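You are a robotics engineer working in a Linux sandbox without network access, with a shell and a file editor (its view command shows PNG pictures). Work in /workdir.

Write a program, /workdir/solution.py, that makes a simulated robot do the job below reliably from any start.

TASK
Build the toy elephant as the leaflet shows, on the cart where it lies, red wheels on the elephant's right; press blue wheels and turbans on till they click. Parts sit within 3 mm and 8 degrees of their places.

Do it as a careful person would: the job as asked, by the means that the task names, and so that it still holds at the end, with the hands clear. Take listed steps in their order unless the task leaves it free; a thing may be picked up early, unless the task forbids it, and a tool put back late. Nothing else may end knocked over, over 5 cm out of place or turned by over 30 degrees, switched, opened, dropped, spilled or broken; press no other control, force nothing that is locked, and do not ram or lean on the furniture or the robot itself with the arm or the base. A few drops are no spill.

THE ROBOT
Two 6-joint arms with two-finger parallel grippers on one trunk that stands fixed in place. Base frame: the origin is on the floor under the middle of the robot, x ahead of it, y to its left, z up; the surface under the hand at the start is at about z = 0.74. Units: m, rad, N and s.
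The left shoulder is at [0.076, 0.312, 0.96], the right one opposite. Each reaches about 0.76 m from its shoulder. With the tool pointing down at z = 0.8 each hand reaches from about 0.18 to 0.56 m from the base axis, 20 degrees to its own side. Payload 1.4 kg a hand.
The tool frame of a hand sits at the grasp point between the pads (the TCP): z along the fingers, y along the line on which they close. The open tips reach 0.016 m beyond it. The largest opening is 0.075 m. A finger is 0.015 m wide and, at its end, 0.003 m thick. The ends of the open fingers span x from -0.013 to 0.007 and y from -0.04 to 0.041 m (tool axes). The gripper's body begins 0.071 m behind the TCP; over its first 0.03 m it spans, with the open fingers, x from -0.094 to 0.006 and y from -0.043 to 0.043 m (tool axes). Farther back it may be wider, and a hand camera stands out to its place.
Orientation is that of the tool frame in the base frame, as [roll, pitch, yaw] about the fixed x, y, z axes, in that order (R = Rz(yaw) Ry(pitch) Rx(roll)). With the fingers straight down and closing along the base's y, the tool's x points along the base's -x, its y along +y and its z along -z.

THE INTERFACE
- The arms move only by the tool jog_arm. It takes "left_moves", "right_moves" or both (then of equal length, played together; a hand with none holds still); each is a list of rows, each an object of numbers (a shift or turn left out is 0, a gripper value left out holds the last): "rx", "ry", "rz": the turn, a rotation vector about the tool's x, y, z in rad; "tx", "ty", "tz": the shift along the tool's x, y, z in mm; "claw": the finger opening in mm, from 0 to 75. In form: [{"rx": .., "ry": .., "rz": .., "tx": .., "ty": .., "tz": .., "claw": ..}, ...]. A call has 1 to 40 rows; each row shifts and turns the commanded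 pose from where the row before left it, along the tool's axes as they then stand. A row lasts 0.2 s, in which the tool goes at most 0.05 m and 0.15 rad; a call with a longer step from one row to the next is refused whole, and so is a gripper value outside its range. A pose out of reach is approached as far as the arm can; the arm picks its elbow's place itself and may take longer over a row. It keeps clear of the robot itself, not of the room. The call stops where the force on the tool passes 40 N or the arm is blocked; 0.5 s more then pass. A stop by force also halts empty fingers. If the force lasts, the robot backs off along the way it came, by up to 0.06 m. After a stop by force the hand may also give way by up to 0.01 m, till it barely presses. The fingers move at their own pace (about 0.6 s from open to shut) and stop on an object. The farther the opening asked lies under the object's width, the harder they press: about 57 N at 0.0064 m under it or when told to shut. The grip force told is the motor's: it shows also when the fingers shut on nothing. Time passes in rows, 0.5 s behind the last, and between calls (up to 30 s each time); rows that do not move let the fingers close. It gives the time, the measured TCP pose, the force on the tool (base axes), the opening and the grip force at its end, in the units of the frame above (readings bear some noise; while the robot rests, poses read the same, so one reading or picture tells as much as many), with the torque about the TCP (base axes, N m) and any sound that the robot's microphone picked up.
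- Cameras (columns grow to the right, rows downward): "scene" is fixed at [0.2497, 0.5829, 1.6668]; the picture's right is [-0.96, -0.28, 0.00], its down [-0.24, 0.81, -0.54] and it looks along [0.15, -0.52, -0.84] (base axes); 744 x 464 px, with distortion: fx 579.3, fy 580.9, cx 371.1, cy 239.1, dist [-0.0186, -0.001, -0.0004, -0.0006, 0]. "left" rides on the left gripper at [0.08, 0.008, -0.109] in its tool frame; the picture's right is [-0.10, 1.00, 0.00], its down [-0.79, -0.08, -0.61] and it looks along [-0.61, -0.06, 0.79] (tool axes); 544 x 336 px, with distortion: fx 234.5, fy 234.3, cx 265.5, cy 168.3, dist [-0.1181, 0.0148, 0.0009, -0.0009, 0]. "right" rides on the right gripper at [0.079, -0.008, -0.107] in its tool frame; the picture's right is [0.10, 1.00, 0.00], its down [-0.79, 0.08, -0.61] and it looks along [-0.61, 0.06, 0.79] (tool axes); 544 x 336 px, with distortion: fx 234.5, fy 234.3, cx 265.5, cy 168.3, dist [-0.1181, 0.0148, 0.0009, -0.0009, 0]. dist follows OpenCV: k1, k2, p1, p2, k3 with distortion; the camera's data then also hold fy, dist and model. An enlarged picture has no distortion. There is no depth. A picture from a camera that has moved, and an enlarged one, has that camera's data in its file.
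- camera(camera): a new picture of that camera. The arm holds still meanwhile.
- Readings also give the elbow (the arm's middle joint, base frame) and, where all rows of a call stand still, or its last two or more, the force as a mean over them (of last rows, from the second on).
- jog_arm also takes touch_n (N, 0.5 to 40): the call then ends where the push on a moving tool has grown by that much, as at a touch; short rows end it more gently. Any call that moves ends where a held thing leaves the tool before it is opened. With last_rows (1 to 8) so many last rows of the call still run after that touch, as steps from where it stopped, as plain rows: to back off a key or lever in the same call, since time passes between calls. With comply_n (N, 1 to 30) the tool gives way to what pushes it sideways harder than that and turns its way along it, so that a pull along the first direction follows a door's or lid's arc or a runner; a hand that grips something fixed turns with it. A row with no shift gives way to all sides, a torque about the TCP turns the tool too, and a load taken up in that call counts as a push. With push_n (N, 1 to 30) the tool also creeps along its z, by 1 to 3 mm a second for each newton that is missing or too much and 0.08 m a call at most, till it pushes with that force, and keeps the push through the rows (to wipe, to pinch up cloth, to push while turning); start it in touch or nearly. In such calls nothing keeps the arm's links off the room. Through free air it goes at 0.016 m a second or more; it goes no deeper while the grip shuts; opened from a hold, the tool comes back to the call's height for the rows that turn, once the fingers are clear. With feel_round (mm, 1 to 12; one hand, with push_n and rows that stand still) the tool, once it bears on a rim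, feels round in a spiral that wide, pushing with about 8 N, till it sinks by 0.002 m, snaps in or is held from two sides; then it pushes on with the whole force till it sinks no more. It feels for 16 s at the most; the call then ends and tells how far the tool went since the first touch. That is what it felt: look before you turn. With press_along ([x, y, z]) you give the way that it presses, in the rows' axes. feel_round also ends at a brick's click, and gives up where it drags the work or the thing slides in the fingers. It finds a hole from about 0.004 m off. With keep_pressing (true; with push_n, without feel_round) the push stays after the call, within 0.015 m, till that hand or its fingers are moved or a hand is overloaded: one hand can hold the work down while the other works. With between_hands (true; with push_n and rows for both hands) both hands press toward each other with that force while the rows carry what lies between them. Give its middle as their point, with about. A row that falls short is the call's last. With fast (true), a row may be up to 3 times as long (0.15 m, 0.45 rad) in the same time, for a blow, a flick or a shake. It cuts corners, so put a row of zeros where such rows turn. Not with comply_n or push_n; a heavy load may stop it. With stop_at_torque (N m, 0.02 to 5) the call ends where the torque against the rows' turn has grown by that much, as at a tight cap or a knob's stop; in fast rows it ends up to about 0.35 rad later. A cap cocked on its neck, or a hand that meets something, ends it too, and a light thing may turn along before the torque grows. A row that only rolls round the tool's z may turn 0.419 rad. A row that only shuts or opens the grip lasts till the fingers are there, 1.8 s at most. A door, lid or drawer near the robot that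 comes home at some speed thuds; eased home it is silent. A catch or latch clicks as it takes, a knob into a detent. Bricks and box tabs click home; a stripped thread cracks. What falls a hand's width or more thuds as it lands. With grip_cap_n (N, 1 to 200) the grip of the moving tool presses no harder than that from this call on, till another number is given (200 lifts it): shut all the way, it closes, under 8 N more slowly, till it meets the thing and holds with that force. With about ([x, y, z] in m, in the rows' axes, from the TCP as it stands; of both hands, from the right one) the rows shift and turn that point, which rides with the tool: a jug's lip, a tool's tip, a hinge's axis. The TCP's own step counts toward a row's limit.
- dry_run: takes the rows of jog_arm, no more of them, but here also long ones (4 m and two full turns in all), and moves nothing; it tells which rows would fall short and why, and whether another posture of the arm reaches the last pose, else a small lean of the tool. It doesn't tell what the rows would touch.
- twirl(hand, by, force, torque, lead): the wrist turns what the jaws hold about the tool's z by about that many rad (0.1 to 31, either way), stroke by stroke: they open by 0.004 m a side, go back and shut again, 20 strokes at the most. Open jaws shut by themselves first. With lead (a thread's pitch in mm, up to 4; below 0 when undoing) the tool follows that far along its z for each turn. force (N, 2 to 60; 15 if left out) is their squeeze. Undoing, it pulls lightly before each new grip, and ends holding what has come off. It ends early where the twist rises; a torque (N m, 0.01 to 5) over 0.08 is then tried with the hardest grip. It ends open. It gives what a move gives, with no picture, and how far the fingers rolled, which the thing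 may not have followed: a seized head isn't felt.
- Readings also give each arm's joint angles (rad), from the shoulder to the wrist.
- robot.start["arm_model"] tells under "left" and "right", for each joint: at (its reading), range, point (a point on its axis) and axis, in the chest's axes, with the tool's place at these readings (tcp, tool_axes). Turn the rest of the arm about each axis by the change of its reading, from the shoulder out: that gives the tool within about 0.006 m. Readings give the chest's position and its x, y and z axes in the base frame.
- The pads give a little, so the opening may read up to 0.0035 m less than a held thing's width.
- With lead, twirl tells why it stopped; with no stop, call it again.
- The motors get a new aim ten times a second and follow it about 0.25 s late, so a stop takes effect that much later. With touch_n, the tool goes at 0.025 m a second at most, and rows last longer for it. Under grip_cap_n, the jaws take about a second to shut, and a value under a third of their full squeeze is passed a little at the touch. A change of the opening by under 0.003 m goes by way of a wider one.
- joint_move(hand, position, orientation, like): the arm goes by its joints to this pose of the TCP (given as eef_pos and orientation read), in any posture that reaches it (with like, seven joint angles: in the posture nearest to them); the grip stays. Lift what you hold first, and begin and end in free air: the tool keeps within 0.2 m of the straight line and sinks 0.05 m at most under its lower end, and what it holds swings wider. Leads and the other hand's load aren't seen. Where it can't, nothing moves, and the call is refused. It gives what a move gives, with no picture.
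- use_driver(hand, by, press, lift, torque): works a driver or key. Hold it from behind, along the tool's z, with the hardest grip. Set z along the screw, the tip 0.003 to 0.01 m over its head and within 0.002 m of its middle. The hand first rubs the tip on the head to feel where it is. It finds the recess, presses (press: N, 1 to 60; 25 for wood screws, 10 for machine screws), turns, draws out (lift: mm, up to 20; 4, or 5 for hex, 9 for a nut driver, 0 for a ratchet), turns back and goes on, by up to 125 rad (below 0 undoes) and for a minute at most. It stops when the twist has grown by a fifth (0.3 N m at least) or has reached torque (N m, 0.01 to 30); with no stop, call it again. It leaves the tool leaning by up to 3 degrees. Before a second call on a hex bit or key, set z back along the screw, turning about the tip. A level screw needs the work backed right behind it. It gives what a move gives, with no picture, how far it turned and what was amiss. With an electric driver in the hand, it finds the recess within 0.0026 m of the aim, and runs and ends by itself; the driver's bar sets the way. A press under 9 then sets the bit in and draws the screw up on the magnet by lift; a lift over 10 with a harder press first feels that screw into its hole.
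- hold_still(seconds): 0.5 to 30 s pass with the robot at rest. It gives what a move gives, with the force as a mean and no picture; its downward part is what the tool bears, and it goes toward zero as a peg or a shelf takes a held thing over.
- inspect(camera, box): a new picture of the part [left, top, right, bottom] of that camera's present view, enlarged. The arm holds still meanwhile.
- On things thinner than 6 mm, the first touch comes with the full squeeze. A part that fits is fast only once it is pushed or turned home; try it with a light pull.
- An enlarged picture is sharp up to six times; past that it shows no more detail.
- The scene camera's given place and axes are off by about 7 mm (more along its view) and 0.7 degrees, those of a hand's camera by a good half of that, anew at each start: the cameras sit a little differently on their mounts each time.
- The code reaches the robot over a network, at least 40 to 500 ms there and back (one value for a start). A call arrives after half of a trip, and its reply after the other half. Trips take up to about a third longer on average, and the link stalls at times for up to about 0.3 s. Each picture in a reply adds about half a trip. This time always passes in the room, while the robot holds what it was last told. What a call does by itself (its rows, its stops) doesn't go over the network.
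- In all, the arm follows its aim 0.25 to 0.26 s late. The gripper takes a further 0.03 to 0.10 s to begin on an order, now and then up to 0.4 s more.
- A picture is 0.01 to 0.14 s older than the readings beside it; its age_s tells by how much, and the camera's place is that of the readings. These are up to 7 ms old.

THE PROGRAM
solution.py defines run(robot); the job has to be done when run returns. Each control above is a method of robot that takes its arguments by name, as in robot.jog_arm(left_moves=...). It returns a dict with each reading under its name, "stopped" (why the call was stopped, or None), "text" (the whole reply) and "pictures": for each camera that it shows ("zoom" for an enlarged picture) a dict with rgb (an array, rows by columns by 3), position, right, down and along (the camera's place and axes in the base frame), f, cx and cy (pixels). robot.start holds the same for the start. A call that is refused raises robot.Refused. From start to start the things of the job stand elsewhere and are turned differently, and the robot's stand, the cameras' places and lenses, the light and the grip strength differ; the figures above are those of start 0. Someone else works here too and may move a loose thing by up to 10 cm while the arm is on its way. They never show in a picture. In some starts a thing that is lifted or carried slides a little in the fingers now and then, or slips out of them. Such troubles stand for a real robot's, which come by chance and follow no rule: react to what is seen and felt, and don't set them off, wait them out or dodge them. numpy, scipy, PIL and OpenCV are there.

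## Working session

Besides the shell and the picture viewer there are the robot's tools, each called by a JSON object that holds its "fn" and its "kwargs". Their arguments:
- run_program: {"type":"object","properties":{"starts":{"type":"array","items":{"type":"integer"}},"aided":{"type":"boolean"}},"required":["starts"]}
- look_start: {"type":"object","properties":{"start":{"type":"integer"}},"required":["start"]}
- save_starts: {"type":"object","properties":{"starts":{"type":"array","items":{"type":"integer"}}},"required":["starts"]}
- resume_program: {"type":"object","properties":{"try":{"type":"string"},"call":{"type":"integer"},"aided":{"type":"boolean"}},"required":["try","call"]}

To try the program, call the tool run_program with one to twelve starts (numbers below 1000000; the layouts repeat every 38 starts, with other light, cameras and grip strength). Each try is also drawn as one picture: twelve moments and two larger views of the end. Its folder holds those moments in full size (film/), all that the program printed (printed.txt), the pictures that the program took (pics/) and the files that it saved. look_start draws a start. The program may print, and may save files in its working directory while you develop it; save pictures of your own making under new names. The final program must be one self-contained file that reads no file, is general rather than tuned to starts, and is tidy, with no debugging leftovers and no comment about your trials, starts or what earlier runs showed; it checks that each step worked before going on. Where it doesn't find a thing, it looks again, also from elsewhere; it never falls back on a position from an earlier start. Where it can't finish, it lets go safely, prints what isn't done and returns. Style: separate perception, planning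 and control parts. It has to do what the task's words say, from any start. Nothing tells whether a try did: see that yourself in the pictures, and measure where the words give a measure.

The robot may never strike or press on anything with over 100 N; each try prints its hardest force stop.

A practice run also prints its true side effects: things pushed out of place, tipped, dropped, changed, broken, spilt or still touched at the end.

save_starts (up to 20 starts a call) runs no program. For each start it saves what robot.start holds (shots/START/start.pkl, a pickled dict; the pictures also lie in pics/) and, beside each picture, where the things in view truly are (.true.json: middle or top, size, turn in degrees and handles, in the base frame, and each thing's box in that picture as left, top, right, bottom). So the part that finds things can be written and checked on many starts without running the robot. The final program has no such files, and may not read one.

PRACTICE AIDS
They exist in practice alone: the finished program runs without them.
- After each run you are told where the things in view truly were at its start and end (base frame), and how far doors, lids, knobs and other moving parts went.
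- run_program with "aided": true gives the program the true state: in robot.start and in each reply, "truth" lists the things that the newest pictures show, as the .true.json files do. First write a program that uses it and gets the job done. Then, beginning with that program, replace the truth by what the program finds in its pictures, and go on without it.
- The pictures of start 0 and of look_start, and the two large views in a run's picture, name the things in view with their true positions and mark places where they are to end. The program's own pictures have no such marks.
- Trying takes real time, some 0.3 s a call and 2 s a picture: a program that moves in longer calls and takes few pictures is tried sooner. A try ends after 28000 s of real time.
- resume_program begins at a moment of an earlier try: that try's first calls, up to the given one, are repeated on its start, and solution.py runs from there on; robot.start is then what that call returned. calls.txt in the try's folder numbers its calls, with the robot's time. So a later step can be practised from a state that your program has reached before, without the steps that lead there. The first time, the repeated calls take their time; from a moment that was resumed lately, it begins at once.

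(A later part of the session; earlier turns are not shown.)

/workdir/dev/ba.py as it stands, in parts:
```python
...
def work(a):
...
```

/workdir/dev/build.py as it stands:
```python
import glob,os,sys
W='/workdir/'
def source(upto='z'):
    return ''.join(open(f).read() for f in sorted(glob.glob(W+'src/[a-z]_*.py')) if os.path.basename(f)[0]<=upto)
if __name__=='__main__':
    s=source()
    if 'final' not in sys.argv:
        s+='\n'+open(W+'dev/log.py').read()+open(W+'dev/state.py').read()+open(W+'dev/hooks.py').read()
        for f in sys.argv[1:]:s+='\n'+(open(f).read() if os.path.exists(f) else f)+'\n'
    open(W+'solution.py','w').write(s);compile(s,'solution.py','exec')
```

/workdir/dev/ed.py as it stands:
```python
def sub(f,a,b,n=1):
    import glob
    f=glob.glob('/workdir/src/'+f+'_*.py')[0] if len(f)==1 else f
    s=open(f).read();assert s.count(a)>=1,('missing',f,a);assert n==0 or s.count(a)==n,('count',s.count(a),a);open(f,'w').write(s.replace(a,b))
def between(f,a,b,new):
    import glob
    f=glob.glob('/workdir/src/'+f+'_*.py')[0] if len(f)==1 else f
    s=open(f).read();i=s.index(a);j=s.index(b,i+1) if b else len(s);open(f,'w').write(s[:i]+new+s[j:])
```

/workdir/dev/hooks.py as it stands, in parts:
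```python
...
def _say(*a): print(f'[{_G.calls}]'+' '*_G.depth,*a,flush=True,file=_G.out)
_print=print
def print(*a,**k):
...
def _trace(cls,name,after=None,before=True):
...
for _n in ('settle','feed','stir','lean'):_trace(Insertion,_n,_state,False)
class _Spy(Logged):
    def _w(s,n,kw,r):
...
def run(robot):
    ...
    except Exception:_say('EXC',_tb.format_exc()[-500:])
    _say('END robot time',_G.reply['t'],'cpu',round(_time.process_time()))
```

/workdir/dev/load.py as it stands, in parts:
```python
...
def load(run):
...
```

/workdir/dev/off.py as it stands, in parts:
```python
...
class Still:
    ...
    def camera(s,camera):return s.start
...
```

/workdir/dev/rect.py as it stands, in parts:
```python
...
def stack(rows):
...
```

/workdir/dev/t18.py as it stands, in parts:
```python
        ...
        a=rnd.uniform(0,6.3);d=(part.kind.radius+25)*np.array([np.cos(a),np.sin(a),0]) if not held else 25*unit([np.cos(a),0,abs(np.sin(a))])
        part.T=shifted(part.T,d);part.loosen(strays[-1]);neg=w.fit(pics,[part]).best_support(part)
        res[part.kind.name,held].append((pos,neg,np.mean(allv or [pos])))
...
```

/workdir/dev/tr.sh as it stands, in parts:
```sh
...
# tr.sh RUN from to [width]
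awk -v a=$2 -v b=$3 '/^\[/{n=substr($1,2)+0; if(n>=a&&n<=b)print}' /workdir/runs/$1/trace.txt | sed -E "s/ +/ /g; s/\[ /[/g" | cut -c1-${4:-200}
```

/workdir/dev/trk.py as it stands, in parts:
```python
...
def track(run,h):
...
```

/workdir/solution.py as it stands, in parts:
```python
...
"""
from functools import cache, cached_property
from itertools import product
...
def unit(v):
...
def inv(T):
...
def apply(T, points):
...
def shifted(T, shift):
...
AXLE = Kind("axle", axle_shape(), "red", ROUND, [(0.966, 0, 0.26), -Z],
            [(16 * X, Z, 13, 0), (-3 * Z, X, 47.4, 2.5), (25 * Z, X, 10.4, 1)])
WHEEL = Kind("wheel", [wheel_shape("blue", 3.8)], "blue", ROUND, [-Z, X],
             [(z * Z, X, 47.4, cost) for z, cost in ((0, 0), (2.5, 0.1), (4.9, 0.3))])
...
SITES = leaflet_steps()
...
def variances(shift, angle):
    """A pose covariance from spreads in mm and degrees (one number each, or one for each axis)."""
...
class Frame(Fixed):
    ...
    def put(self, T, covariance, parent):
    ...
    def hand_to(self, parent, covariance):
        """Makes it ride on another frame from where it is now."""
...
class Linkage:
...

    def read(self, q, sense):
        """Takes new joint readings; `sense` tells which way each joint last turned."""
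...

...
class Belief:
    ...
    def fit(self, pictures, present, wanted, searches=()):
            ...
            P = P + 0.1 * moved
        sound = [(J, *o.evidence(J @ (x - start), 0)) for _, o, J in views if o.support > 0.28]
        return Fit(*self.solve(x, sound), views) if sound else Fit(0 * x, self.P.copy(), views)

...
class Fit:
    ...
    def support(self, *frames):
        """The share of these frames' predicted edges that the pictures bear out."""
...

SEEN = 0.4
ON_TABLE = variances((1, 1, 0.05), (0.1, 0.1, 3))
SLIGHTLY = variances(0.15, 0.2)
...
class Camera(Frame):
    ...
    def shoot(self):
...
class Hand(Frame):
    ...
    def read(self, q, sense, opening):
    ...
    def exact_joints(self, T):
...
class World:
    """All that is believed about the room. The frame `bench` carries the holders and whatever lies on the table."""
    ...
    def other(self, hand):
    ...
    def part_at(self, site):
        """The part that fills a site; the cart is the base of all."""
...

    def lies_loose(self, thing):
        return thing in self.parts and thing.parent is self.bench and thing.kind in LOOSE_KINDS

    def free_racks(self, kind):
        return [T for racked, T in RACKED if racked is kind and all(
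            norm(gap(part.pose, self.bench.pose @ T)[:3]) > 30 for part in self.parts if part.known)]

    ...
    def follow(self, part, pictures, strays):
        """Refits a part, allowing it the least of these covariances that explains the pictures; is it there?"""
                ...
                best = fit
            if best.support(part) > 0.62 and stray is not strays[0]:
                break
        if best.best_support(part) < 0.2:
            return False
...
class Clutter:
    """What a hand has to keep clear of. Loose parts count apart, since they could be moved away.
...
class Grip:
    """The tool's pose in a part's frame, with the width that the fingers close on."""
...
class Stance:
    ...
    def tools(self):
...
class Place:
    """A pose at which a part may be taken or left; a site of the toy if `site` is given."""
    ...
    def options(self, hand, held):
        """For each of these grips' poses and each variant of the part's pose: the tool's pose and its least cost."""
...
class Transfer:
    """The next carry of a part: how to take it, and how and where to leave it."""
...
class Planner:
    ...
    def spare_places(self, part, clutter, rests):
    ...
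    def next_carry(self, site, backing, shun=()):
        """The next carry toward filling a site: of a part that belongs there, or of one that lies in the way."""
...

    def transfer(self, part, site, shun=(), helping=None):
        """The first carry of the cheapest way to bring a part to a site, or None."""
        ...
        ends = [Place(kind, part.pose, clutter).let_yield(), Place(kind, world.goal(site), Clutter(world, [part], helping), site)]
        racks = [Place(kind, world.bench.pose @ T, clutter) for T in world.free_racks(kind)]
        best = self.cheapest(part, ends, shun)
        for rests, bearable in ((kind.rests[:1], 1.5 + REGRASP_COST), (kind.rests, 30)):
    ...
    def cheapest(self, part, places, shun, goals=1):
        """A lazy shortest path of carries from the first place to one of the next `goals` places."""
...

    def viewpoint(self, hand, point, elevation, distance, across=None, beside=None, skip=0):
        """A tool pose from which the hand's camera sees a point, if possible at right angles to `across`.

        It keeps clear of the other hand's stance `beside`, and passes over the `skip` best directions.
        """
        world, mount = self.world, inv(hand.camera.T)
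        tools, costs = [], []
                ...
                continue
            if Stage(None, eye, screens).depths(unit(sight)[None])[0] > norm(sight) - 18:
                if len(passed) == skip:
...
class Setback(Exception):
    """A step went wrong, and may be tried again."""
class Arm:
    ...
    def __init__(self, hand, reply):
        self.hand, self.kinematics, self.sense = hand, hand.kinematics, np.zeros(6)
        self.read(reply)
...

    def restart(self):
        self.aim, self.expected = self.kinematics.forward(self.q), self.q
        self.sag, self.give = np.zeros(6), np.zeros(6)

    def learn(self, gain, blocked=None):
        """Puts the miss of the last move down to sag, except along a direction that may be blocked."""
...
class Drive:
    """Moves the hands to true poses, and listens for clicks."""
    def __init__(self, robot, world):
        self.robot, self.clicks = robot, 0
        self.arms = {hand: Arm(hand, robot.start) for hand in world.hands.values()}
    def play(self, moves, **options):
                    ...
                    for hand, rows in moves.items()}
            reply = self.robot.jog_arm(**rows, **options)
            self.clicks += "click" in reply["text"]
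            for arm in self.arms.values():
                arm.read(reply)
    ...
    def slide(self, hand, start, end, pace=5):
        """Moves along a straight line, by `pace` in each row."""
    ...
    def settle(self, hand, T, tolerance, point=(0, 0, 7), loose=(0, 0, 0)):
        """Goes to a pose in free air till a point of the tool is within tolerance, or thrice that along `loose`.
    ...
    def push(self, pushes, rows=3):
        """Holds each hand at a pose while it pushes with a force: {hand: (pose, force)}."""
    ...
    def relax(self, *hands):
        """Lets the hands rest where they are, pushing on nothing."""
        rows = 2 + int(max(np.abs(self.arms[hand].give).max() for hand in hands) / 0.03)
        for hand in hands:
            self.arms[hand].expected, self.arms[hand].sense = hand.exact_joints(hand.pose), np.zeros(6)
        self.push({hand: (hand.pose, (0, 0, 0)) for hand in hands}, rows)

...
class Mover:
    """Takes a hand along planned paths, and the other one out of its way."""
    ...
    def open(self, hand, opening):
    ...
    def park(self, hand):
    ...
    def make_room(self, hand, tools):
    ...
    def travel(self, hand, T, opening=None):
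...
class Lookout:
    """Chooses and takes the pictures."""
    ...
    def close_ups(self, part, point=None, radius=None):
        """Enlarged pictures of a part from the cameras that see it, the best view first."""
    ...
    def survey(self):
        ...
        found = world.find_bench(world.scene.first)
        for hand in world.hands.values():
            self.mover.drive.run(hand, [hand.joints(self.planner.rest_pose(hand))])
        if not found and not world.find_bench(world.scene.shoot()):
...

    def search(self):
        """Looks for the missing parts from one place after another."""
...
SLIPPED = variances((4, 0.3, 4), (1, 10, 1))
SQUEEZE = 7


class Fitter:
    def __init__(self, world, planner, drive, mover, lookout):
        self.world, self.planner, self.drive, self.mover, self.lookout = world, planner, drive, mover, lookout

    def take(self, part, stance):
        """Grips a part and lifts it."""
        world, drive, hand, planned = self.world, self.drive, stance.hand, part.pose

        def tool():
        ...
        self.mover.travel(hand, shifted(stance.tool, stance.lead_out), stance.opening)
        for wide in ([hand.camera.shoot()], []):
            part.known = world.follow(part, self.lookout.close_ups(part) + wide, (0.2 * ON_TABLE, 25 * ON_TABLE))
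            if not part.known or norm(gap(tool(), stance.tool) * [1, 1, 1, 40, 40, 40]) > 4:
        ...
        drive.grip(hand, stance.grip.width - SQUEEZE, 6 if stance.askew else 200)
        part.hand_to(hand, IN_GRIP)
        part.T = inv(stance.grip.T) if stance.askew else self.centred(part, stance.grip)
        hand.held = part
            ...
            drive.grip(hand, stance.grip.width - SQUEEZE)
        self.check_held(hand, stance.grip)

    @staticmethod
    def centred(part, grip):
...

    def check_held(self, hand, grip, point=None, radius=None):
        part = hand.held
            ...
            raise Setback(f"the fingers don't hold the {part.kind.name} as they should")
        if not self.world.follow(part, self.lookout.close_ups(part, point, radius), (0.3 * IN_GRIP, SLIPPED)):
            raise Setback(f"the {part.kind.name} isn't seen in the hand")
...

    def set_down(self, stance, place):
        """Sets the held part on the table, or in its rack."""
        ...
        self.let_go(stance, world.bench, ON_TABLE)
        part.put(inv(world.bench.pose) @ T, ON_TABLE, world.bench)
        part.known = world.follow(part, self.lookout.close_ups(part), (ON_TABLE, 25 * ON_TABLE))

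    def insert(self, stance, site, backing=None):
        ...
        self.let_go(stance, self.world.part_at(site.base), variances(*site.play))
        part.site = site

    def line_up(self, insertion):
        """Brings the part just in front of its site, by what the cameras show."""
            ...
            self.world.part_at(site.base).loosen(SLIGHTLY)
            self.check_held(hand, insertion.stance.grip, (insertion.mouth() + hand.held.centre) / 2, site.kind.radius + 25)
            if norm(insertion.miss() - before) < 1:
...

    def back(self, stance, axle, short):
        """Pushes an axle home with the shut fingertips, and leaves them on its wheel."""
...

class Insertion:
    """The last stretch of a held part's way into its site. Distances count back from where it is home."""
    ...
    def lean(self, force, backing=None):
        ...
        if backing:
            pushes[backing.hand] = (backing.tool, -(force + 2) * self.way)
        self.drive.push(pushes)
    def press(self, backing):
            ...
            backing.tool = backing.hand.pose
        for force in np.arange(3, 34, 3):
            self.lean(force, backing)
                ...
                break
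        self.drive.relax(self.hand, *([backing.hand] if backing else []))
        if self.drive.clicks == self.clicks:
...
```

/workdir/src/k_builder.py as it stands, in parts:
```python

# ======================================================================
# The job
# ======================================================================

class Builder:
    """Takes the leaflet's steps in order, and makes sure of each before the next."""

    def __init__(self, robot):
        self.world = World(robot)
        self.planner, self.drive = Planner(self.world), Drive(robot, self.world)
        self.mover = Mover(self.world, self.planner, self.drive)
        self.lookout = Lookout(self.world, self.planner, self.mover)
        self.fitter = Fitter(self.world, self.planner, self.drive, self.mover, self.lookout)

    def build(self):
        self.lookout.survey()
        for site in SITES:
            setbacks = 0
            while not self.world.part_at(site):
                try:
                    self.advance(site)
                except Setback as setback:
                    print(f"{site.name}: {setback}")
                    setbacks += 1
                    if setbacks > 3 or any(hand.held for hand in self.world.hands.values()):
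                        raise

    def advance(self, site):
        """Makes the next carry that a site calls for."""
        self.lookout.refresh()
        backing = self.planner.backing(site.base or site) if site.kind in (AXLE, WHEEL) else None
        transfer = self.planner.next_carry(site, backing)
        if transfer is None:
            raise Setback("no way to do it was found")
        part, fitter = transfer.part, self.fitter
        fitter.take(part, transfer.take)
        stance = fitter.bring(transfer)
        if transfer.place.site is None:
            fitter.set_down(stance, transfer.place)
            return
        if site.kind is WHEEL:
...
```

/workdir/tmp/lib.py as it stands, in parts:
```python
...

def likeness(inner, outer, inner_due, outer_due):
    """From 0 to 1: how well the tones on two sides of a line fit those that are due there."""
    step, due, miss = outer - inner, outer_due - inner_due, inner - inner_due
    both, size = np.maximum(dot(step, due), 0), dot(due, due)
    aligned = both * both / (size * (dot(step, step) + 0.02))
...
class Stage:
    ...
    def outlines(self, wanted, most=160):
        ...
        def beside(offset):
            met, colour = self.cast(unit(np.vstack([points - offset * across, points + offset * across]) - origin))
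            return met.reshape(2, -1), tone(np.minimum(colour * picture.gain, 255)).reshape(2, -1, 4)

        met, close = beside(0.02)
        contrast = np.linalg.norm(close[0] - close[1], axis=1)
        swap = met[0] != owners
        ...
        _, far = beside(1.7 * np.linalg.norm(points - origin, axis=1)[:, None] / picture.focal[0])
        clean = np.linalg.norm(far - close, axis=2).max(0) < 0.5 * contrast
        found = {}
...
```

```bash
cd /workdir && cat > tmp/e.py <<'E'
from ed import *
between('d','def likeness(','    both, size =','''def shades(colour):
    """The tone of each colour in full light, and the way from there to its tone in deep shade."""
    lit = tone(colour)
    return np.stack([lit, tone(0.22 * colour + 11) - lit], -2)


def likeness(inner, outer, *due_shades):
    """From 0 to 1: how well the tones on two sides of a line fit the shades that are due there."""
    def nearest(seen, lit, way):
        return lit + way * np.clip(dot(seen - lit, way) / (dot(way, way) + 0.01), 0, 1)[..., None]

    inner_due, outer_due = (nearest(seen, due[..., 0, :], due[..., 1, :]) for seen, due in zip((inner, outer), due_shades))
    step, due, miss = outer - inner, outer_due - inner_due, inner - inner_due
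''')
sub('d','0), dot(due, due)','0), np.maximum(dot(due, due), 0.2)')
sub('d','tone(np.minimum(colour * picture.gain, 255)).reshape(2, -1, 4)','shades(np.minimum(colour * picture.gain, 255)).reshape(2, -1, 2, 4)')
sub('d','close[0] - close[1], axis=1','close[0, :, 0] - close[1, :, 0], axis=1')
sub('d','norm(far - close, axis=2)','norm((far - close)[:, :, 0], axis=2)')
sub('dev/t18.py',"neg=w.fit(pics,[part]).best_support(part)","f=w.fit(pics,[part]);neg=f.best_support(part)*(norm(f.x[part.slots][:3]+d)>8)")
E
PYTHONPATH=dev python tmp/e.py; cd dev; time python t18.py 018_start1 018_start3; cat t11.py
```

```text
from off import *
ims=[]
for n in map(int,sys.argv[1:]):
    r=Still(n);w=world_of(r);t0=time.time();pic=w.scene.first
    ok=w.find_bench(pic);tr=truths(n);e=[t for t in tr if 'ears' in t['name']][0]['centre'];C=np.array([e[0]*1e3-100,e[1]*1e3+187,740])
    line=f'{n} {ok} {(w.bench.T[:2,3]-C[:2]).round()} {time.time()-t0:.1f}s '
    for p in w.parts:
        if p.known:continue
        if w.find(p,pic,p.kind.rests[:1]):
            c=apply(p.T,p.kind.centre);d=min(norm((np.array(t['centre'])*1e3-C-c)[:2]) for t in tr+[dict(name=p.kind.name,centre=[0,0,0])] if t['name'].endswith(p.kind.name))
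            line+=f' {p.kind.name[:3]}{d:.0f}'
        else:line+=f' NO-{p.kind.name}'
    print(line,f'{time.time()-t0:.1f}s',r.n,flush=True)
    ims+=[overlay(pic,w.fit([pic]).views)]
mont(ims[:8],'../tmp/a.png',2,.85)Traceback (most recent call last):
  File "/workdir/dev/t18.py", line 7, in <module>
    part,pics,strays=R.at(c);part.loosen(strays[0]);f=w.fit(pics,[part]);pos=f.best_support(part)
                                                      ~~~~~^^^^^^^^^^^^^
  File "/workdir/tmp/lib.py", line 1305, in fit
    return self.belief.fit(pictures, self.present(), things, searches)
           ~~~~~~~~~~~~~~~^^^^^^^^^^^^^^^^^^^^^^^^^^^^^^^^^^^^^^^^^^^^
  File "/workdir/tmp/lib.py", line 1104, in fit
    x, P = self.solve(x, [(J, *o.evidence(J @ (x - start), shrink * width))
                               ~~~~~~~~~~^^^^^^^^^^^^^^^^^^^^^^^^^^^^^^^^^
  File "/workdir/tmp/lib.py", line 875, in evidence
    glare = np.tanh(self.due[0, :, 3] - self.due[1, :, 3])
                    ~~~~~~~~^^^^^^^^^
IndexError: index 3 is out of bounds for axis 2 with size 2

real	0m0.833s
user	0m0.716s
sys	0m0.103s
```

```bash
cd /workdir && sed -i 's/self.due\[0, :, 3\] - self.due\[1, :, 3\]/self.due[0, :, 0, 3] - self.due[1, :, 0, 3]/' src/d_vision.py; cd dev; (python t11.py 0 2 4 6 8 10 12 14 16 18 > ../tmp/o11.txt &) ; time python t18.py 018_start1 018_start3; sleep 5; cat ../tmp/o11.txt
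```

```text
('saddle', False) 6 pos [0.58 0.58 0.69 0.74] 0.69 all 0.7 neg [0.35 0.25 0.24 0.2 ]
('seat', False) 1 pos [0.69] 0.69 all 0.72 neg [0.21]
('rider', False) 7 pos [0.67 0.72 0.78 0.79] 0.78 all 0.79 neg [0.34 0.05 0.04 0.04]
('guard', False) 6 pos [0.73 0.77 0.79 0.79] 0.78 all 0.8 neg [0.06 0.05 0.03 0.02]
('axle', False) 18 pos [0.83 0.83 0.84 0.84] 0.86 all 0.84 neg [0.85 0.35 0.3  0.26]
('axle', True) 15 pos [0.74 0.76 0.78 0.78] 0.83 all 0.84 neg [0.78 0.64 0.59 0.  ]
('wheel', False) 4 pos [0.77 0.78 0.84 0.85] 0.81 all 0.81 neg [0.14 0.06 0.   0.  ]
('wheel', True) 6 pos [0.72 0.73 0.73 0.75] 0.77 all 0.76 neg [0.45 0.26 0.   0.  ]
('turban', False) 1 pos [0.87] 0.87 all 0.45 neg [0.]
('saddle', True) 2 pos [0.77 0.81] 0.79 all 0.76 neg [0. 0.]
0 True [-3. -1.] 1.1s  par0 ele2 sad0 NO-seat rid1 rid1 gua1 gua1 tur1 tur0 3.9s 10
2 True [ -1. -10.] 1.1s  NO-parasol ele0 sad1 sea0 rid1 rid1 gua1 NO-guard NO-turban NO-turban 4.9s 19
4 True [ 5. -4.] 1.1s  par0 ele1 sad1 sea0 rid1 rid1 gua0 NO-guard tur1 NO-turban 3.5s 12
6 True [6. 1.] 1.0s  par0 ele1 sad1 sea0 rid1 rid0 gua0 NO-guard tur1 tur1 3.9s 10
8 True [3. 2.] 1.1s  par1 ele2 sad19 sea1 rid0 rid1 gua0 NO-guard tur0 tur0 4.6s 13
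10 True [16. -3.] 1.2s  par3 ele0 sad0 sea0 rid1 rid1 NO-guard NO-guard NO-turban NO-turban 4.2s 15
12 True [-4.  5.] 1.1s  par1 NO-elephant sad1 sea1 rid0 rid1 gua1 gua1 tur0 tur0 5.0s 14
14 True [4. 6.] 1.1s  par1 NO-elephant sad1 sea0 rid1 rid1 gua0 gua1 tur0 tur0 5.1s 13
real	0m36.060s
user	0m34.905s
sys	0m0.604s
```

```bash
cd /workdir/dev && cat > t16.py <<'E'
from trk import *
L,_=load('018_start1');print({k:v for k,v in L[191][2].items() if k not in('truth','text') and 'left' not in k and 'right' not in k});print([ (k,v) for k,v in L[196][2].items() if k not in('truth','text') and 'left' not in k and 'right' not in k])
k=Kinematics('right');E=[]
for d in track('018_start1','right'):
    w=np.r_[d['F'],1e3*np.array(d['r']['right_torque'])];g=-w@k.jacobian(d['q'])/Arm.STIFFNESS
    E.append(gap(k.forward(d['q']+g),d['cmd'])[:3])
    if d['c']>188:print(d['c'],g/DEG,(d['A'][-1]-d['q'])/DEG,E[-1])
print(np.std(E[:-6],0))
E
python t16.py
```

```text
{'stopped': None, 't': 231.7, 'chest position': [0.0001, -0.0001, 0.96], 'chest axes': [[1.0, 0.0, 0.0], [0.0, 1.0, 0.0], [0.0, 0.0, 1.0]], 'heard': 'snap', 'pictures': {}}
[('stopped', None), ('t', 237.5), ('chest position', [0.0001, -0.0001, 0.96]), ('chest axes', [[1.0, 0.0, 0.0], [0.0, 1.0, 0.0], [0.0, 0.0, 1.0]]), ('pictures', {})]
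189 [ 0.15  0.01 -0.6  -3.39  0.17 -0.12] [ 0.49  0.47 -0.62  0.06  0.23  0.26] [13.33  7.51  9.16]
190 [ 1.09 -0.25 -0.12 -0.3  -2.94  0.39] [ 0.76 -0.8   0.01 -2.74 -1.46  0.05] [-13.31  -2.35  -6.25]
191 [ 1.47 -0.4  -0.93 -4.62 -2.87  0.26] [ 1.39 -0.61 -0.93 -4.85 -2.9   0.08] [-1.71 -0.59 -2.4 ]
192 [ 2.36 -0.56 -1.21 -6.37 -5.38  0.09] [ 2.24 -0.29 -1.73 -7.47 -4.45  0.02] [-7.6  -2.17 -1.56]
193 [  2.77  -0.74  -2.13 -11.33  -5.65  -0.67] [ 3.01 -0.39 -2.51 -9.93 -6.   -0.03] [5.72 0.57 3.92]
194 [  3.79  -0.85  -2.5  -13.28  -8.06  -0.12] [  3.71  -0.66  -2.91 -12.26  -7.71  -0.17] [-0.52  1.86  2.04]
195 [  4.14  -0.19  -2.53 -15.16  -8.07  -0.98] [  4.49  -0.83  -3.41 -15.1   -9.36   0.01] [  2.92  -7.35 -12.73]
196 [  4.65  -1.29  -3.57 -18.58  -9.63   0.12] [  5.21  -0.94  -3.95 -18.06 -11.04   0.11] [ 8.65 -4.28  1.  ]
[15.92  7.42  9.47]
```

```bash
cd /workdir && cat > tmp/e.py <<'E'
from ed import *
sub('f','SEEN = 0.4','SEEN = 0.48')
sub('f','best.best_support(part) < 0.2','best.best_support(part) < SEEN')
sub('f','''            if best.support(part) > 0.62 and stray is not strays[0]:
                break
''','')
sub('e','o.support > 0.28','o.support > 0.38')
between('h','        self.hand, self.kinematics, self.sense =','    def read(','''        self.hand, self.kinematics = hand, hand.kinematics
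        self.sense, self.give = np.zeros(6), np.zeros(6)
        self.read(reply)
        self.restart()

''')
between('h','    def restart(','    def learn(','''    def restart(self):
        """Takes the aim from where the arm is, when rows were cut short."""
        self.aim, self.expected, self.sag = self.kinematics.forward(self.q + self.give), self.q, np.zeros(6)

''')
sub('h','''            self.clicks += "click" in reply["text"]
''','''            self.clicks += any(sound in str(reply.get("heard")) for sound in ("click", "snap"))
''')
sub('h','''            self.arms[hand].expected, self.arms[hand].sense = hand.exact_joints(hand.pose), np.zeros(6)
''','''            self.arms[hand].sense = np.zeros(6)
''')
sub('h','''        for hand in hands:
            self.arms[hand].sense = np.zeros(6)
''','')
sub('g','''    def transfer(self, part, site''','''    def refuge(self, hand, width):
        """A carry that sets the part in a hand down somewhere free, or None."""
        world, part = self.world, hand.held
        clutter, grip = Clutter(world, [part]), Grip(inv(part.T), width)
        places = self.racks(part, clutter) + self.spare_places(part, clutter, part.kind.rests)
        rated = [(place.options(hand, grip.T[None])[1].min() + (place.T[2, :3] @ part.kind.rests[0][0][2, :3] < 0.9), place)
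                 for place in places]
        for cost, place in sorted(rated, key=lambda item: item[0])[:40]:
            stance = place.stance(hand, grip)
            if stance.cost < cost + 2.5:
                return Transfer(part, stance.cost, stance, stance, place)
        return None

    def racks(self, part, clutter):
        return [Place(part.kind, self.world.bench.pose @ T, clutter) for T in self.world.free_racks(part.kind)]

    def transfer(self, part, site''')
sub('g','''        racks = [Place(kind, world.bench.pose @ T, clutter) for T in world.free_racks(kind)]
        best = self.cheapest(part, ends, shun)''','''        racks, best = self.racks(part, clutter), self.cheapest(part, ends, shun)''')
sub('f','''> 30 for part in self.parts if part.known)]''','''> 30
            for part in self.parts if part.known and part.parent is self.bench)]''')
between('i','    def search(self):','        for hand in world.hands.values():\n            for x, y','''    def check(self, part, strays):
        """Is a part about where it is believed to be? It is looked at from elsewhere if need be."""
        world = self.world
        if world.follow(part, self.close_ups(part), strays):
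            return True
        hands = sorted(world.hands.values(), key=lambda hand: norm(hand.kinematics.base - part.centre))
        for skip, hand in product(range(2), hands):
            self.mover.park(world.other(hand))
            if self.view(hand, part.centre, 45, 200 + part.kind.radius, skip=skip, bulk=part.kind.radius):
                if world.follow(part, self.close_ups(part) + [hand.camera.shoot()], strays):
                    return True
        return False

    def recall(self, part):
        """Looks for a missing part in its rack."""
        for T in self.world.free_racks(part.kind):
            part.put(T, ON_TABLE, self.world.bench)
            part.known = True
            part.known = self.world.follow(part, self.close_ups(part), (SLIGHTLY,))
            if part.known:
                return

    def search(self):
        """Looks for the missing parts from one place after another."""
        world = self.world
        if all(part.known for part in world.parts):
            return
        for hand in world.hands.values():
            self.mover.park(hand)
        for part in world.parts:
            if not part.known:
                self.recall(part)
        if self.spot(world.scene.shoot(), usual=False):
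            return
''')
sub('g','across=None, beside=None, skip=0):','across=None, beside=None, skip=0, bulk=18):')
sub('g','norm(sight) - 18:','norm(sight) - bulk:')
sub('g','''passes over the `skip` best directions.
''','''passes over the `skip` best directions.
        What lies within `bulk` of the point doesn't count as hiding it.
''')
between('j','class Fitter:','    def take(','''class Fitter:
    """`engaged` holds the stance of each hand that is close to the work, and `taken` that of the last grip."""

    def __init__(self, world, planner, drive, mover, lookout):
        self.world, self.planner, self.drive, self.mover, self.lookout = world, planner, drive, mover, lookout
        self.engaged, self.taken = {}, None

''')
sub('j','''        for wide in ([hand.camera.shoot()], []):
''','''        self.engaged[hand] = stance
        for wide in ([hand.camera.shoot()], []):
''')
sub('j','''        part.hand_to(hand, IN_GRIP)
''','''        self.taken = stance
        if not self.holds(hand, 8 if stance.askew else 2):
            raise Setback(f"the fingers don't close on the {part.kind.name} as they should")
        part.hand_to(hand, IN_GRIP)
''')
sub('j','''        self.check_held(hand, stance.grip)

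    @staticmethod''','''        del self.engaged[hand]
        self.check_held(hand)

    @staticmethod''')
between('j','    def check_held(','        if not self.world.follow','''    def holds(self, hand, excess=2):
        return -4.5 < hand.opening - self.taken.grip.width < excess

    def check_held(self, hand, point=None, radius=None):
        part = hand.held
        if not self.holds(hand):
            raise Setback(f"the {part.kind.name} has slipped")
''')
sub('j','(0.3 * IN_GRIP, SLIPPED)','(0.1 * IN_GRIP, SLIPPED)')
between('j','        self.check_held(hand, stance.grip)\n        return stance','    def set_down','''        self.engaged[hand] = stance
        self.check_held(hand)
        return stance

    def let_go(self, stance, base, covariance):
        hand = stance.hand
        self.drive.relax(hand)
        hand.held.hand_to(base, covariance)
        hand.held = None
        self.drive.grip(hand, stance.opening)

    def withdraw(self, hand):
        """Draws a hand straight back from the work."""
        stance = self.engaged.pop(hand)
        lead = stance.lead_in if hand.held else stance.lead_out
        left = np.clip(1 - gap(hand.pose, stance.tool)[:3] @ lead / (lead @ lead), 0, 1.2)
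        self.drive.slide(hand, hand.pose, shifted(hand.pose, left * lead), 4)
        self.drive.arms[hand].learn(0.3)

    def free_hands(self):
        """Draws both hands back from the work, and sets down what they still hold."""
        self.drive.relax(*self.world.hands.values())
        for hand in self.world.hands.values():
            if hand.held and not self.holds(hand, np.inf):
                hand.held.hand_to(self.world.bench, ON_TABLE)
                hand.held.known, hand.held = False, None
        for hand, stance in list(self.engaged.items()):
            if not hand.held:
                self.mover.open(hand, max(stance.opening, hand.opening + 5))
            self.withdraw(hand)
        for hand in self.world.hands.values():
            if hand.held:
                self.put_back(hand)

    def put_back(self, hand):
        """Sets the held part down somewhere free, or where it was taken if it isn't known how it sits."""
        part, stance = hand.held, self.taken
        seen = self.world.follow(part, self.lookout.close_ups(part), (IN_GRIP, SLIPPED, 6 * SLIPPED))
        transfer = self.planner.refuge(hand, stance.grip.width) if seen and self.holds(hand) else None
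        if transfer:
            self.set_down(self.bring(transfer), transfer.place)
            return
        self.mover.travel(hand, shifted(stance.tool, stance.lead_in))
        self.engaged[hand] = stance
        for height in np.arange(20, -1, -5):
            self.drive.slide(hand, hand.pose, shifted(stance.tool, height * Z), 2)
            if gap(hand.pose, stance.tool)[2] > height + 3:
                break
        self.let_go(stance, self.world.bench, ON_TABLE)
        part.known = False
        self.withdraw(hand)

''')
sub('j','''ON_TABLE, world.bench)
        part.known = world''','''ON_TABLE, world.bench)
        self.withdraw(hand)
        part.known = world''')
sub('j','''        part.site = site
''','''        part.site = site
        self.withdraw(hand)
''')
sub('j','self.check_held(hand, insertion.stance.grip, ','self.check_held(hand, ')
between('j','    def back(','class Insertion','''    def back(self, stance, axle):
        """Pushes an axle home with the shut fingertips, and leaves them on its wheel."""
        world, drive, hand, way = self.world, self.drive, stance.hand, -unit(stance.lead_in)
        self.mover.make_room(hand, stance.tools())
        self.mover.travel(hand, shifted(stance.tool, stance.lead_in), 0)
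        self.engaged[hand] = stance
        world.follow(axle, self.lookout.close_ups(axle) + [hand.camera.shoot()], (SLIGHTLY, DISPLACED))
        home = world.goal(axle.site)
        tool = shifted(stance.tool, gap(home, stance.tool @ inv(stance.grip.T))[:3])
        start = shifted(tool, (gap(axle.pose, home)[:3] @ way - 5) * way)
        drive.settle(hand, start, 0.8, loose=way)
        drive.slide(hand, start, shifted(tool, 1.5 * way), 2)
        drive.arms[hand].learn(0.3, way)
        drive.push({hand: (tool, 1.5 * way)})
        axle.put(AXLE.nearest(axle.site.T, axle.T), variances(*axle.site.play), world.cart)


''')
sub('j','SQUEEZE = 7','DISPLACED = variances(3, 5)\nSQUEEZE = 7')
between('j','        for force in np.arange(3, 34, 3):','        self.drive.relax(self.hand, *','''        for force in np.arange(4, 17 if backing else 26, 3):
            self.lean(force, backing)
            if self.drive.clicks > self.clicks:
                break
''')
sub('j','-(force + 2) * self.way','-(force + 1) * self.way')
open('src/k_builder.py','w').write('''

# ======================================================================
# The job
# ======================================================================

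MOST_SETBACKS, MOST_CARRIES = 8, 14


class Builder:
    """Takes the leaflet's steps in order, and makes sure of each before the next."""

    def __init__(self, robot):
        self.world = World(robot)
        self.planner, self.drive = Planner(self.world), Drive(robot, self.world)
        self.mover = Mover(self.world, self.planner, self.drive)
        self.lookout = Lookout(self.world, self.planner, self.mover)
        self.fitter = Fitter(self.world, self.planner, self.drive, self.mover, self.lookout)
        self.setbacks, self.carries = Counter(), Counter()
        self.shunned = {site: [] for site in SITES}

    def is_done(self, site):
        part = self.world.part_at(site)
        if part is None:
            return False
        goal = part.kind.nearest(self.world.goal(site), part.pose)
        return norm(part.centre - apply(goal, part.kind.centre)) < 2.3 and norm(gap(part.pose, goal)[3:]) < 6 * DEG

    def undone(self):
        return [site for site in SITES if not self.is_done(site)]

    def build(self):
        """Works till a review finds every part in its place."""
        self.lookout.survey()
        shaken = False
        while True:
            site = next(iter(self.undone()), None)
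            try:
                if site and not shaken:
                    self.advance(site)
                    continue
                self.stand_back()
                self.review()
                shaken = False
                if not self.undone():
                    return
            except Setback as setback:
                print(f"Setback at the {site.name if site else 'review'}: {setback}")
                self.setbacks[site] += 1
                if self.setbacks[site] > MOST_SETBACKS:
                    raise
                if site and not shaken and self.fitter.taken:
                    self.shunned[site].append(self.fitter.taken)
                shaken = True

    def stand_back(self):
        self.fitter.free_hands()
        for hand in self.world.hands.values():
            self.mover.park(hand)

    def review(self):
        """Looks whether the fitted parts still sit where they did."""
        for site in SITES:
            if part := self.world.part_at(site):
                self.inspect(part)

    def inspect(self, part):
        if not self.lookout.check(part, (SLIGHTLY, DISPLACED)):
            self.world.lose(part)

    def advance(self, site):
        """Makes the next carry or push that a site calls for."""
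        world, fitter, part = self.world, self.fitter, self.world.part_at(site)
        self.carries[site] += 1
        fitter.taken = None
        if self.carries[site] > MOST_CARRIES:
            raise Setback("it takes too many carries")
        if part and site.kind is not AXLE:
            world.unfit(part)
        self.lookout.refresh()
        backing = self.planner.backing(site.base or site) if site.kind in (AXLE, WHEEL) else None
        if site.kind in (AXLE, WHEEL) and backing is None:
            raise Setback("the axle is out of reach")
        if not world.part_at(site):
            self.carry(site, backing)
        if part := world.part_at(site):
            if site.kind is AXLE:
                fitter.back(backing, part)
            if backing:
                fitter.withdraw(backing.hand)
            self.inspect(part)
            if not self.is_done(site):
                raise Setback("it doesn't sit in its place")

    def carry(self, site, backing):
        transfer, fitter = self.planner.next_carry(site, backing, self.shunned[site]), self.fitter
        if transfer is None:
            raise Setback("no way to do it was found")
        fitter.take(transfer.part, transfer.take)
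        stance = fitter.bring(transfer)
        if transfer.place.site is None:
            fitter.set_down(stance, transfer.place)
        elif site.kind is WHEEL:
            fitter.back(backing, self.world.part_at(site.base))
            fitter.insert(stance, site, backing)
        else:
            fitter.insert(stance, site)


def run(robot):
    builder = Builder(robot)
    try:
        builder.build()
        print("The elephant is built.")
    except Setback as setback:
        for _ in range(3):
            with suppress(Setback):
                builder.stand_back()
                break
        print(f"Stopped, since {setback}. Not done: {', '.join(site.name for site in builder.undone())}.")
''')
sub('a','from functools','from collections import Counter\nfrom contextlib import suppress\nfrom functools')
sub('f','''    def lies_loose(''','''    def unfit(self, part):
        """Counts a part as a spare one again."""
        part.hand_to(self.bench, 4 * SLIGHTLY)
        part.site = None

    def lose(self, part):
        self.unfit(part)
        part.known = False

    def lies_loose(''')
sub('j','''                hand.held.hand_to(self.world.bench, ON_TABLE)
                hand.held.known, hand.held = False, None
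''','''                self.world.lose(hand.held)
                hand.held = None
''')
sub('h','''            reply = self.robot.jog_arm(**rows, **options)
''','''            try:
                reply = self.reply = self.robot.jog_arm(**rows, **options)
            except self.robot.Refused as refusal:
                reply = dict(self.reply, heard=None, stopped=f"a move was refused ({refusal})")
''')
sub('h','self.robot, self.clicks = robot, 0','self.robot, self.reply, self.clicks = robot, robot.start, 0')
sub('dev/hooks.py',"class _Spy","""def _sits(b,r,p):
    if p.site:
        m=gap(p.pose,p.kind.nearest(b.world.goal(p.site),p.pose));return f'{p.site.name} {m[:3]} {m[3:]/DEG}'
    return 'LOST'
_trace(Builder,'inspect',_sits,False);_trace(Fitter,'put_back')
class _Spy""")
sub('dev/hooks.py',"_say('END robot time'","_print(*[l for l in open('trace.txt') if '##' in l or 'EXC' in l][-6:],end='',sep='');_say('END robot time'")
E
PYTHONPATH=dev python tmp/e.py && python dev/build.py 'MOST_SETBACKS=2' && python -m pyflakes solution.py 2>&1 | head
```

```text
python3.13: No module named pyflakes
```

{"fn": "run_program", "kwargs": {"starts": [0,1,3], "aided": true}}

```text
start 0: the program ran to its end; ended at 1181 s after 731 calls; force stops 0; side effects: none; picture: runs/019_start0/film.png
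truly, at the start (base frame, m): red wheel with axle middle [0.318, 0.28, 0.768], turned -69.0 degrees; red wheel with axle middle [0.398, 0.28, 0.768], turned -69.0 degrees; wooden elephant middle [0.558, 0.37, 0.791], turned 152.0 degrees; elephant ears middle [0.533, -0.107, 0.77], turned -90.0 degrees; red saddle middle [0.486, 0.2, 0.76], turned -45.0 degrees; yellow seat middle [0.367, 0.424, 0.751], turned 17.0 degrees; toy parasol middle [0.494, -0.017, 0.776], turned -89.0 degrees; blue rider middle [0.598, -0.087, 0.764], turned 144.0 degrees; green guard middle [0.268, -0.143, 0.762], turned 41.0 degrees; blue rider middle [0.376, 0.009, 0.764], turned -62.0 degrees; green guard middle [0.259, -0.209, 0.762], turned -109.0 degrees; blue wheel middle [0.318, -0.07, 0.768], turned 180.0 degrees; blue wheel middle [0.398, -0.07, 0.768], turned 180.0 degrees; orange turban middle [0.599, -0.033, 0.748], turned 129.0 degrees; orange turban middle [0.309, 0.019, 0.748], turned -41.0 degrees; gilt spire middle [0.273, -0.48, 0.76], turned -90.0 degrees
truly, at the end (base frame, m): red wheel with axle middle [0.513, 0.078, 0.767], turned 0.0 degrees; red wheel with axle middle [0.353, 0.079, 0.767], turned 0.0 degrees; wooden elephant middle [0.411, 0.08, 0.839], turned 180.0 degrees; elephant ears middle [0.383, 0.081, 0.866], turned -91.0 degrees; red saddle middle [0.437, 0.08, 0.862], turned -1.0 degrees; yellow seat middle [0.437, 0.08, 0.893], turned -1.0 degrees; toy parasol middle [0.367, -0.194, 0.775], turned -92.0 degrees; blue rider middle [0.459, 0.08, 0.916], turned -139.0 degrees; green guard middle [0.268, -0.143, 0.762], turned 41.0 degrees; blue rider middle [0.415, 0.081, 0.916], turned 29.0 degrees; green guard middle [0.259, -0.209, 0.762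], turned -109.0 degrees; blue wheel middle [0.513, 0.04, 0.767], turned 4.0 degrees; blue wheel middle [0.353, 0.041, 0.767], turned 2.0 degrees; orange turban middle [0.599, -0.033, 0.748], turned 129.0 degrees; orange turban middle [0.415, 0.081, 0.942], turned 122.0 degrees; gilt spire middle [0.273, -0.48, 0.76], turned -90.0 degrees
[669] ## Setback at the front turban: the arm fell short
[691] ## Setback at the saddle: no way to do it was found
[710] ## Setback at the saddle: no way to do it was found
[729] ## Setback at the saddle: no way to do it was found
[731] ## Stopped, since no way to do it was found. Not done: saddle, front turban, parasol, rear guard, front guard.

start 1: the program ran to its end; ended at 697 s after 569 calls; force stops 0; side effects: toy rider is still touched; picture: runs/019_start1/film.png
truly, at the start (base frame, m): red wheel with axle middle [0.368, 0.33, 0.768], turned -69.0 degrees; red wheel with axle middle [0.448, 0.33, 0.768], turned -69.0 degrees; wooden elephant middle [0.589, 0.4, 0.791], turned -37.0 degrees; elephant ears middle [0.583, -0.057, 0.77], turned -90.0 degrees; red saddle middle [0.318, 0.423, 0.76], turned 153.0 degrees; yellow seat middle [0.293, 0.333, 0.751], turned 140.0 degrees; toy parasol middle [0.616, -0.18, 0.776], turned 106.0 degrees; blue rider middle [0.364, 0.012, 0.764], turned -29.0 degrees; green guard middle [0.282, -0.195, 0.762], turned -131.0 degrees; blue rider middle [0.678, 0.088, 0.764], turned -47.0 degrees; green guard middle [0.505, -0.142, 0.762], turned -95.0 degrees; blue wheel middle [0.368, -0.02, 0.768], turned 180.0 degrees; blue wheel middle [0.448, -0.02, 0.768], turned 180.0 degrees; orange turban middle [0.472, -0.092, 0.748], turned 94.0 degrees; orange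 turban middle [0.459, -0.175, 0.748], turned -64.0 degrees; gilt spire middle [0.323, -0.43, 0.76], turned -90.0 degrees
truly, at the end (base frame, m): red wheel with axle middle [0.562, 0.128, 0.767], turned -1.0 degrees; red wheel with axle middle [0.403, 0.129, 0.767], turned 0.0 degrees; wooden elephant middle [0.461, 0.13, 0.839], turned 180.0 degrees; elephant ears middle [0.432, 0.13, 0.866], turned -90.0 degrees; red saddle middle [0.487, 0.13, 0.862], turned 180.0 degrees; yellow seat middle [0.487, 0.13, 0.893], turned 180.0 degrees; toy parasol middle [0.616, -0.18, 0.776], turned 106.0 degrees; blue rider middle [0.509, 0.13, 0.916], turned -66.0 degrees; blue rider middle [0.338, -0.101, 0.787], turned -46.0 degrees; green guard middle [0.505, -0.142, 0.762], turned -95.0 degrees; blue wheel middle [0.562, 0.09, 0.767], turned -1.0 degrees; blue wheel middle [0.402, 0.091, 0.767], turned 0.0 degrees; orange turban middle [0.472, -0.092, 0.748], turned 94.0 degrees; orange turban middle [0.459, -0.175, 0.748], turned -64.0 degrees; red roof tier middle [0.398, -0.305, 0.748], turned -94.0 degrees; pine toy cart middle [0.482, 0.13, 0.776], turned 180.0 degrees
[362] ## Setback at the saddle: the saddle isn't where it was
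[554] ## Setback at the front rider: the arm fell short
[557] ## Setback at the front rider: the arm fell short
[560] ## Setback at the front rider: the arm fell short
[569] ## Stopped, since the arm fell short. Not done: front rider, rear turban, front turban, parasol, rear guard, front guard.

start 3: the program ran to its end; ended at 1071 s after 618 calls; force stops 0; side effects: none; picture: runs/019_start3/film.png
truly, at the start (base frame, m): red wheel with axle middle [0.318, 0.28, 0.768], turned -69.0 degrees; red wheel with axle middle [0.398, 0.28, 0.768], turned -69.0 degrees; wooden elephant middle [0.579, 0.307, 0.791], turned 36.0 degrees; elephant ears middle [0.533, -0.107, 0.77], turned -90.0 degrees; red saddle middle [0.321, 0.153, 0.76], turned 172.0 degrees; yellow seat middle [0.238, 0.128, 0.751], turned -126.0 degrees; toy parasol middle [0.263, -0.341, 0.776], turned 24.0 degrees; blue rider middle [0.339, -0.239, 0.764], turned -98.0 degrees; green guard middle [0.598, -0.015, 0.762], turned -172.0 degrees; blue rider middle [0.261, -0.059, 0.764], turned 69.0 degrees; green guard middle [0.446, -0.234, 0.762], turned 52.0 degrees; blue wheel middle [0.318, -0.07, 0.768], turned 180.0 degrees; blue wheel middle [0.398, -0.07, 0.768], turned 180.0 degrees; orange turban middle [0.275, -0.206, 0.748], turned 147.0 degrees; orange turban middle [0.471, -0.282, 0.748], turned -34.0 degrees; pine toy cart middle [0.433, 0.08, 0.776], turned 180.0 degrees
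truly, at the end (base frame, m): red wheel with axle middle [0.512, 0.078, 0.767], turned 0.0 degrees; red wheel with axle middle [0.352, 0.079, 0.767], turned 0.0 degrees; wooden elephant middle [0.411, 0.08, 0.839], turned -180.0 degrees; elephant ears middle [0.382, 0.08, 0.866], turned -90.0 degrees; red saddle middle [0.437, 0.08, 0.862], turned 180.0 degrees; yellow seat middle [0.238, 0.128, 0.751], turned -126.0 degrees; toy parasol middle [0.263, -0.341, 0.776], turned 24.0 degrees; blue rider middle [0.339, -0.239, 0.764], turned -98.0 degrees; green guard middle [0.598, -0.015, 0.762], turned -172.0 degrees; green guard middle [0.446, -0.234, 0.762], turned 52.0 degrees; blue wheel middle [0.512, 0.04, 0.767], turned 2.0 degrees; blue wheel middle [0.352, 0.041, 0.767], turned 178.0 degrees; orange turban middle [0.471, -0.282, 0.748], turned -34.0 degrees; gilt spire middle [0.273, -0.48, 0.76], turned -90.0 degrees; green altar block middle [0.283, -0.62, 0.753], turned -86.0 degrees; jar middle [0.363, 0.555, 0.756], turned -90.0 degrees
[396] ## Setback at the ears: the arm fell short
[443] ## Setback at the ears: the ears sits badly in the hand
[564] ## Setback at the seat: the arm fell short
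[588] ## Setback at the seat: the arm fell short
[614] ## Setback at the seat: the arm fell short
[618] ## Stopped, since the arm fell short. Not done: seat, rear rider, front rider, rear turban, front turban, parasol, rear guard, front guard.
```

```bash
cd /workdir; for s in 0 1 3; do echo == $s; grep -h '!!\|inspect ->\|END\|stir' runs/019_start$s/trace.txt | sed -E "s/ +/ /g; s/\[ /[/g; s/hand out of reach, approached as far as the arm can://" | cut -c1-170 | awk '!/inspect/ || n++<14'; done
```

```text
== 0
[77] inspect -> front axle [-0.3 -0.8 0.3] [0.2 0. 0.4]
[164] inspect -> rear axle [-0.6 -1.1 0.4] [0.4 -0. -0.5]
[240] !! heard: snap
[246] inspect -> front blue wheel [0.2 -1.9 -0.6] [1. -0. -0.1]
[337] !! heard: snap
[344] inspect -> rear blue wheel [-0.1 -0.7 0.1] [0.8 -0. 0.1]
[389] inspect -> elephant [-0.2 0.2 0.3] [0.4 -0. -0.2]
[432] inspect -> ears [0.3 0.7 1. ] [-0.1 0. -0.1]
[477] inspect -> saddle [0.3 0.3 1. ] [-0.1 -0. -0.2]
[514] inspect -> seat [-0. -0.2 0.9] [-0.1 0. -0. ]
[565] inspect -> rear rider [0.5 0. -0. ] [0.1 0.4 -0. ]
[618] inspect -> front rider [-0.3 0.2 -0.3] [-0.2 0.3 -0. ]
[659] stir -> None 0.0 d=2.2 lat[-0.2 0.1 -0. ] F[-2.7 0.7 -0.9]
[660] !! heard: snap
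[666] inspect -> rear turban [0.2 0.3 0.2] [0.2 0.4 0. ]
[669] !! right  row 6 (row 6: the arm would meet the robot's body; short by 0.034 m and 0.0 rad)
[674] inspect -> front axle [-0.2 -1.1 0.1] [0.2 -0. 0.3]
[675] inspect -> rear axle [0.1 -1. -0.1] [0.1 -0. -0.1]
[678] inspect -> front blue wheel [-0. -0.3 -0.2] [-0.1 -0. -0.1]
[731] END robot time 1180.6 cpu 178
== 1
[76] inspect -> front axle [-0.4 -0.7 0.3] [0.1 0. 0.5]
[113] stir -> None 0.0 d=10.6 lat[-0.1 0. 2.9] F[3.5 -0.4 -0.4]
[129] inspect -> rear axle [0. -1.2 -0.2] [0.7 -0. -0.4]
[184] stir -> None 0.0 d=5.2 lat[0.6 0. 2.5] F[-0.8 -0.7 -1. ]
[186] !! heard: snap
[193] inspect -> front blue wheel [0.6 -1.5 0.2] [0.7 -0. -0.5]
[244] !! heard: snap
[250] inspect -> rear blue wheel [-0.1 -0.9 -1. ] [0.7 0. 0.3]
[287] stir -> None 0.0 d=1.9 lat[-0.8 0.4 -0. ] F[-0.1 0.1 -1.2]
[294] inspect -> elephant [-0.1 0.2 0.4] [0.5 -0.2 0.2]
[350] inspect -> ears [0.4 0.3 1. ] [0. -0.6 -0.3]
[368] inspect -> front axle [0.4 -3.2 -1. ] [-4.3 0. -1. ]
[369] inspect -> rear axle [2.3 -2.7 -5.4] [-3.8 0. -1.2]
[370] inspect -> front blue wheel [-0.3 -0.3 -0.2] [-2.3 -0.1 -1.9]
[371] inspect -> rear blue wheel [-0.3 -0.1 -0.3] [-0.3 0. 0.1]
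[372] inspect -> elephant [-0.1 0.4 0.3] [0.4 -0.1 0.1]
[373] inspect -> ears [0.5 0.2 1.2] [0.2 -0.7 0.1]
[392] inspect -> front axle [-0.1 -2.1 -0.2] [0.5 0. 0.7]
[411] inspect -> rear axle [0.1 -1.2 0.1] [0.5 -0. 0.4]
[554] !! left  row 18 (row 18: the arm would meet the robot's body; short by 0.009 m and 0.0 rad)
[557] !! left  row 1 (row 1: the arm would meet the robot's body; short by 0.006 m and 0.017 rad)
[560] !! left  row 1 (row 1: the arm would meet the robot's body; short by 0.006 m and 0.017 rad)
[563] !! left  row 1 (row 1: the arm would meet the robot's body; short by 0.006 m and 0.017 rad)
[566] !! left  row 1 (row 1: the arm would meet the robot's body; short by 0.006 m and 0.017 rad)
[569] !! left  row 1 (row 1: the arm would meet the robot's body; short by 0.006 m and 0.017 rad)
[569] END robot time 697.1 cpu 109
== 3
[144] inspect -> front axle [-0.1 -0.9 0.2] [0.2 0. 0.1]
[192] inspect -> rear axle [-0.4 -0.8 0.3] [0.6 -0. -0.3]
[228] !! heard: snap
[234] inspect -> front blue wheel [0.7 -2. -0.9] [0.7 -0. -0. ]
[238] inspect -> front axle [-0.1 -0.1 0.8] [0.5 0. -0.1]
[239] inspect -> rear axle [-0.4 -0.9 0. ] [0.5 0. -0.1]
[245] inspect -> front blue wheel [0.4 -1.8 -1. ] [-0. 0. 0.1]
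[290] stir -> None 0.0 d=2.5 lat[-1.1 0. 1. ] F[-5.1 -2.2 -0.6]
[291] !! heard: snap
[297] inspect -> rear blue wheel [0.2 -1.3 0.4] [0.6 -0. 0.5]
[372] inspect -> elephant [0.6 -0.4 0.4] [0.1 -0.1 -0.1]
[396] !! left  row 36 (row 36: the arm would meet the robot's body; short by 0.008 m and 0.07 rad)
[396] !! the left forearm leant on something, up to 10 N
[397] !! the left forearm leant on something, up to 9 N
[398] !! the left forearm leant on something, up to 6 N
[402] !! the left forearm leant on something, up to 6 N
[406] !! the left forearm leant on something, up to 6 N
[407] !! the left forearm leant on something, up to 6 N
[408] !! the left forearm leant on something, up to 6 N
[409] !! the left forearm leant on something, up to 6 N
[410] !! the left forearm leant on something, up to 6 N
[411] !! the left forearm leant on something, up to 6 N
[414] !! the left forearm leant on something, up to 6 N
[416] inspect -> front axle [-0. -0.8 0.1] [0.2 0. 0.1]
[417] inspect -> rear axle [-0.4 -1. -0.1] [0.3 -0. 0. ]
[420] inspect -> front blue wheel [0. -0.5 -0.2] [0. -0. -0.1]
[421] inspect -> rear blue wheel [0.2 -0.3 0.1] [0. 0. 0.2]
[423] inspect -> elephant [0.5 -0.3 0.5] [0. -0.1 -0.1]
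[462] inspect -> front axle [0.1 -1. -0.2] [0.1 0. 0.2]
[503] stir -> None 0.0 d=16.6 lat[-1. -2.5 0. ] F[-1.4 -0.9 -1. ]
[564] !! left  row 4 (row 4: the arm would meet the robot's body; short by 0.004 m and 0.0 rad)
[588] !! left  row 4 (row 4: the arm would meet the robot's body; short by 0.004 m and 0.0 rad)
[614] !! left  row 4 (row 4: the arm would meet the robot's body; short by 0.004 m and 0.0 rad)
[618] END robot time 1070.7 cpu 121
```

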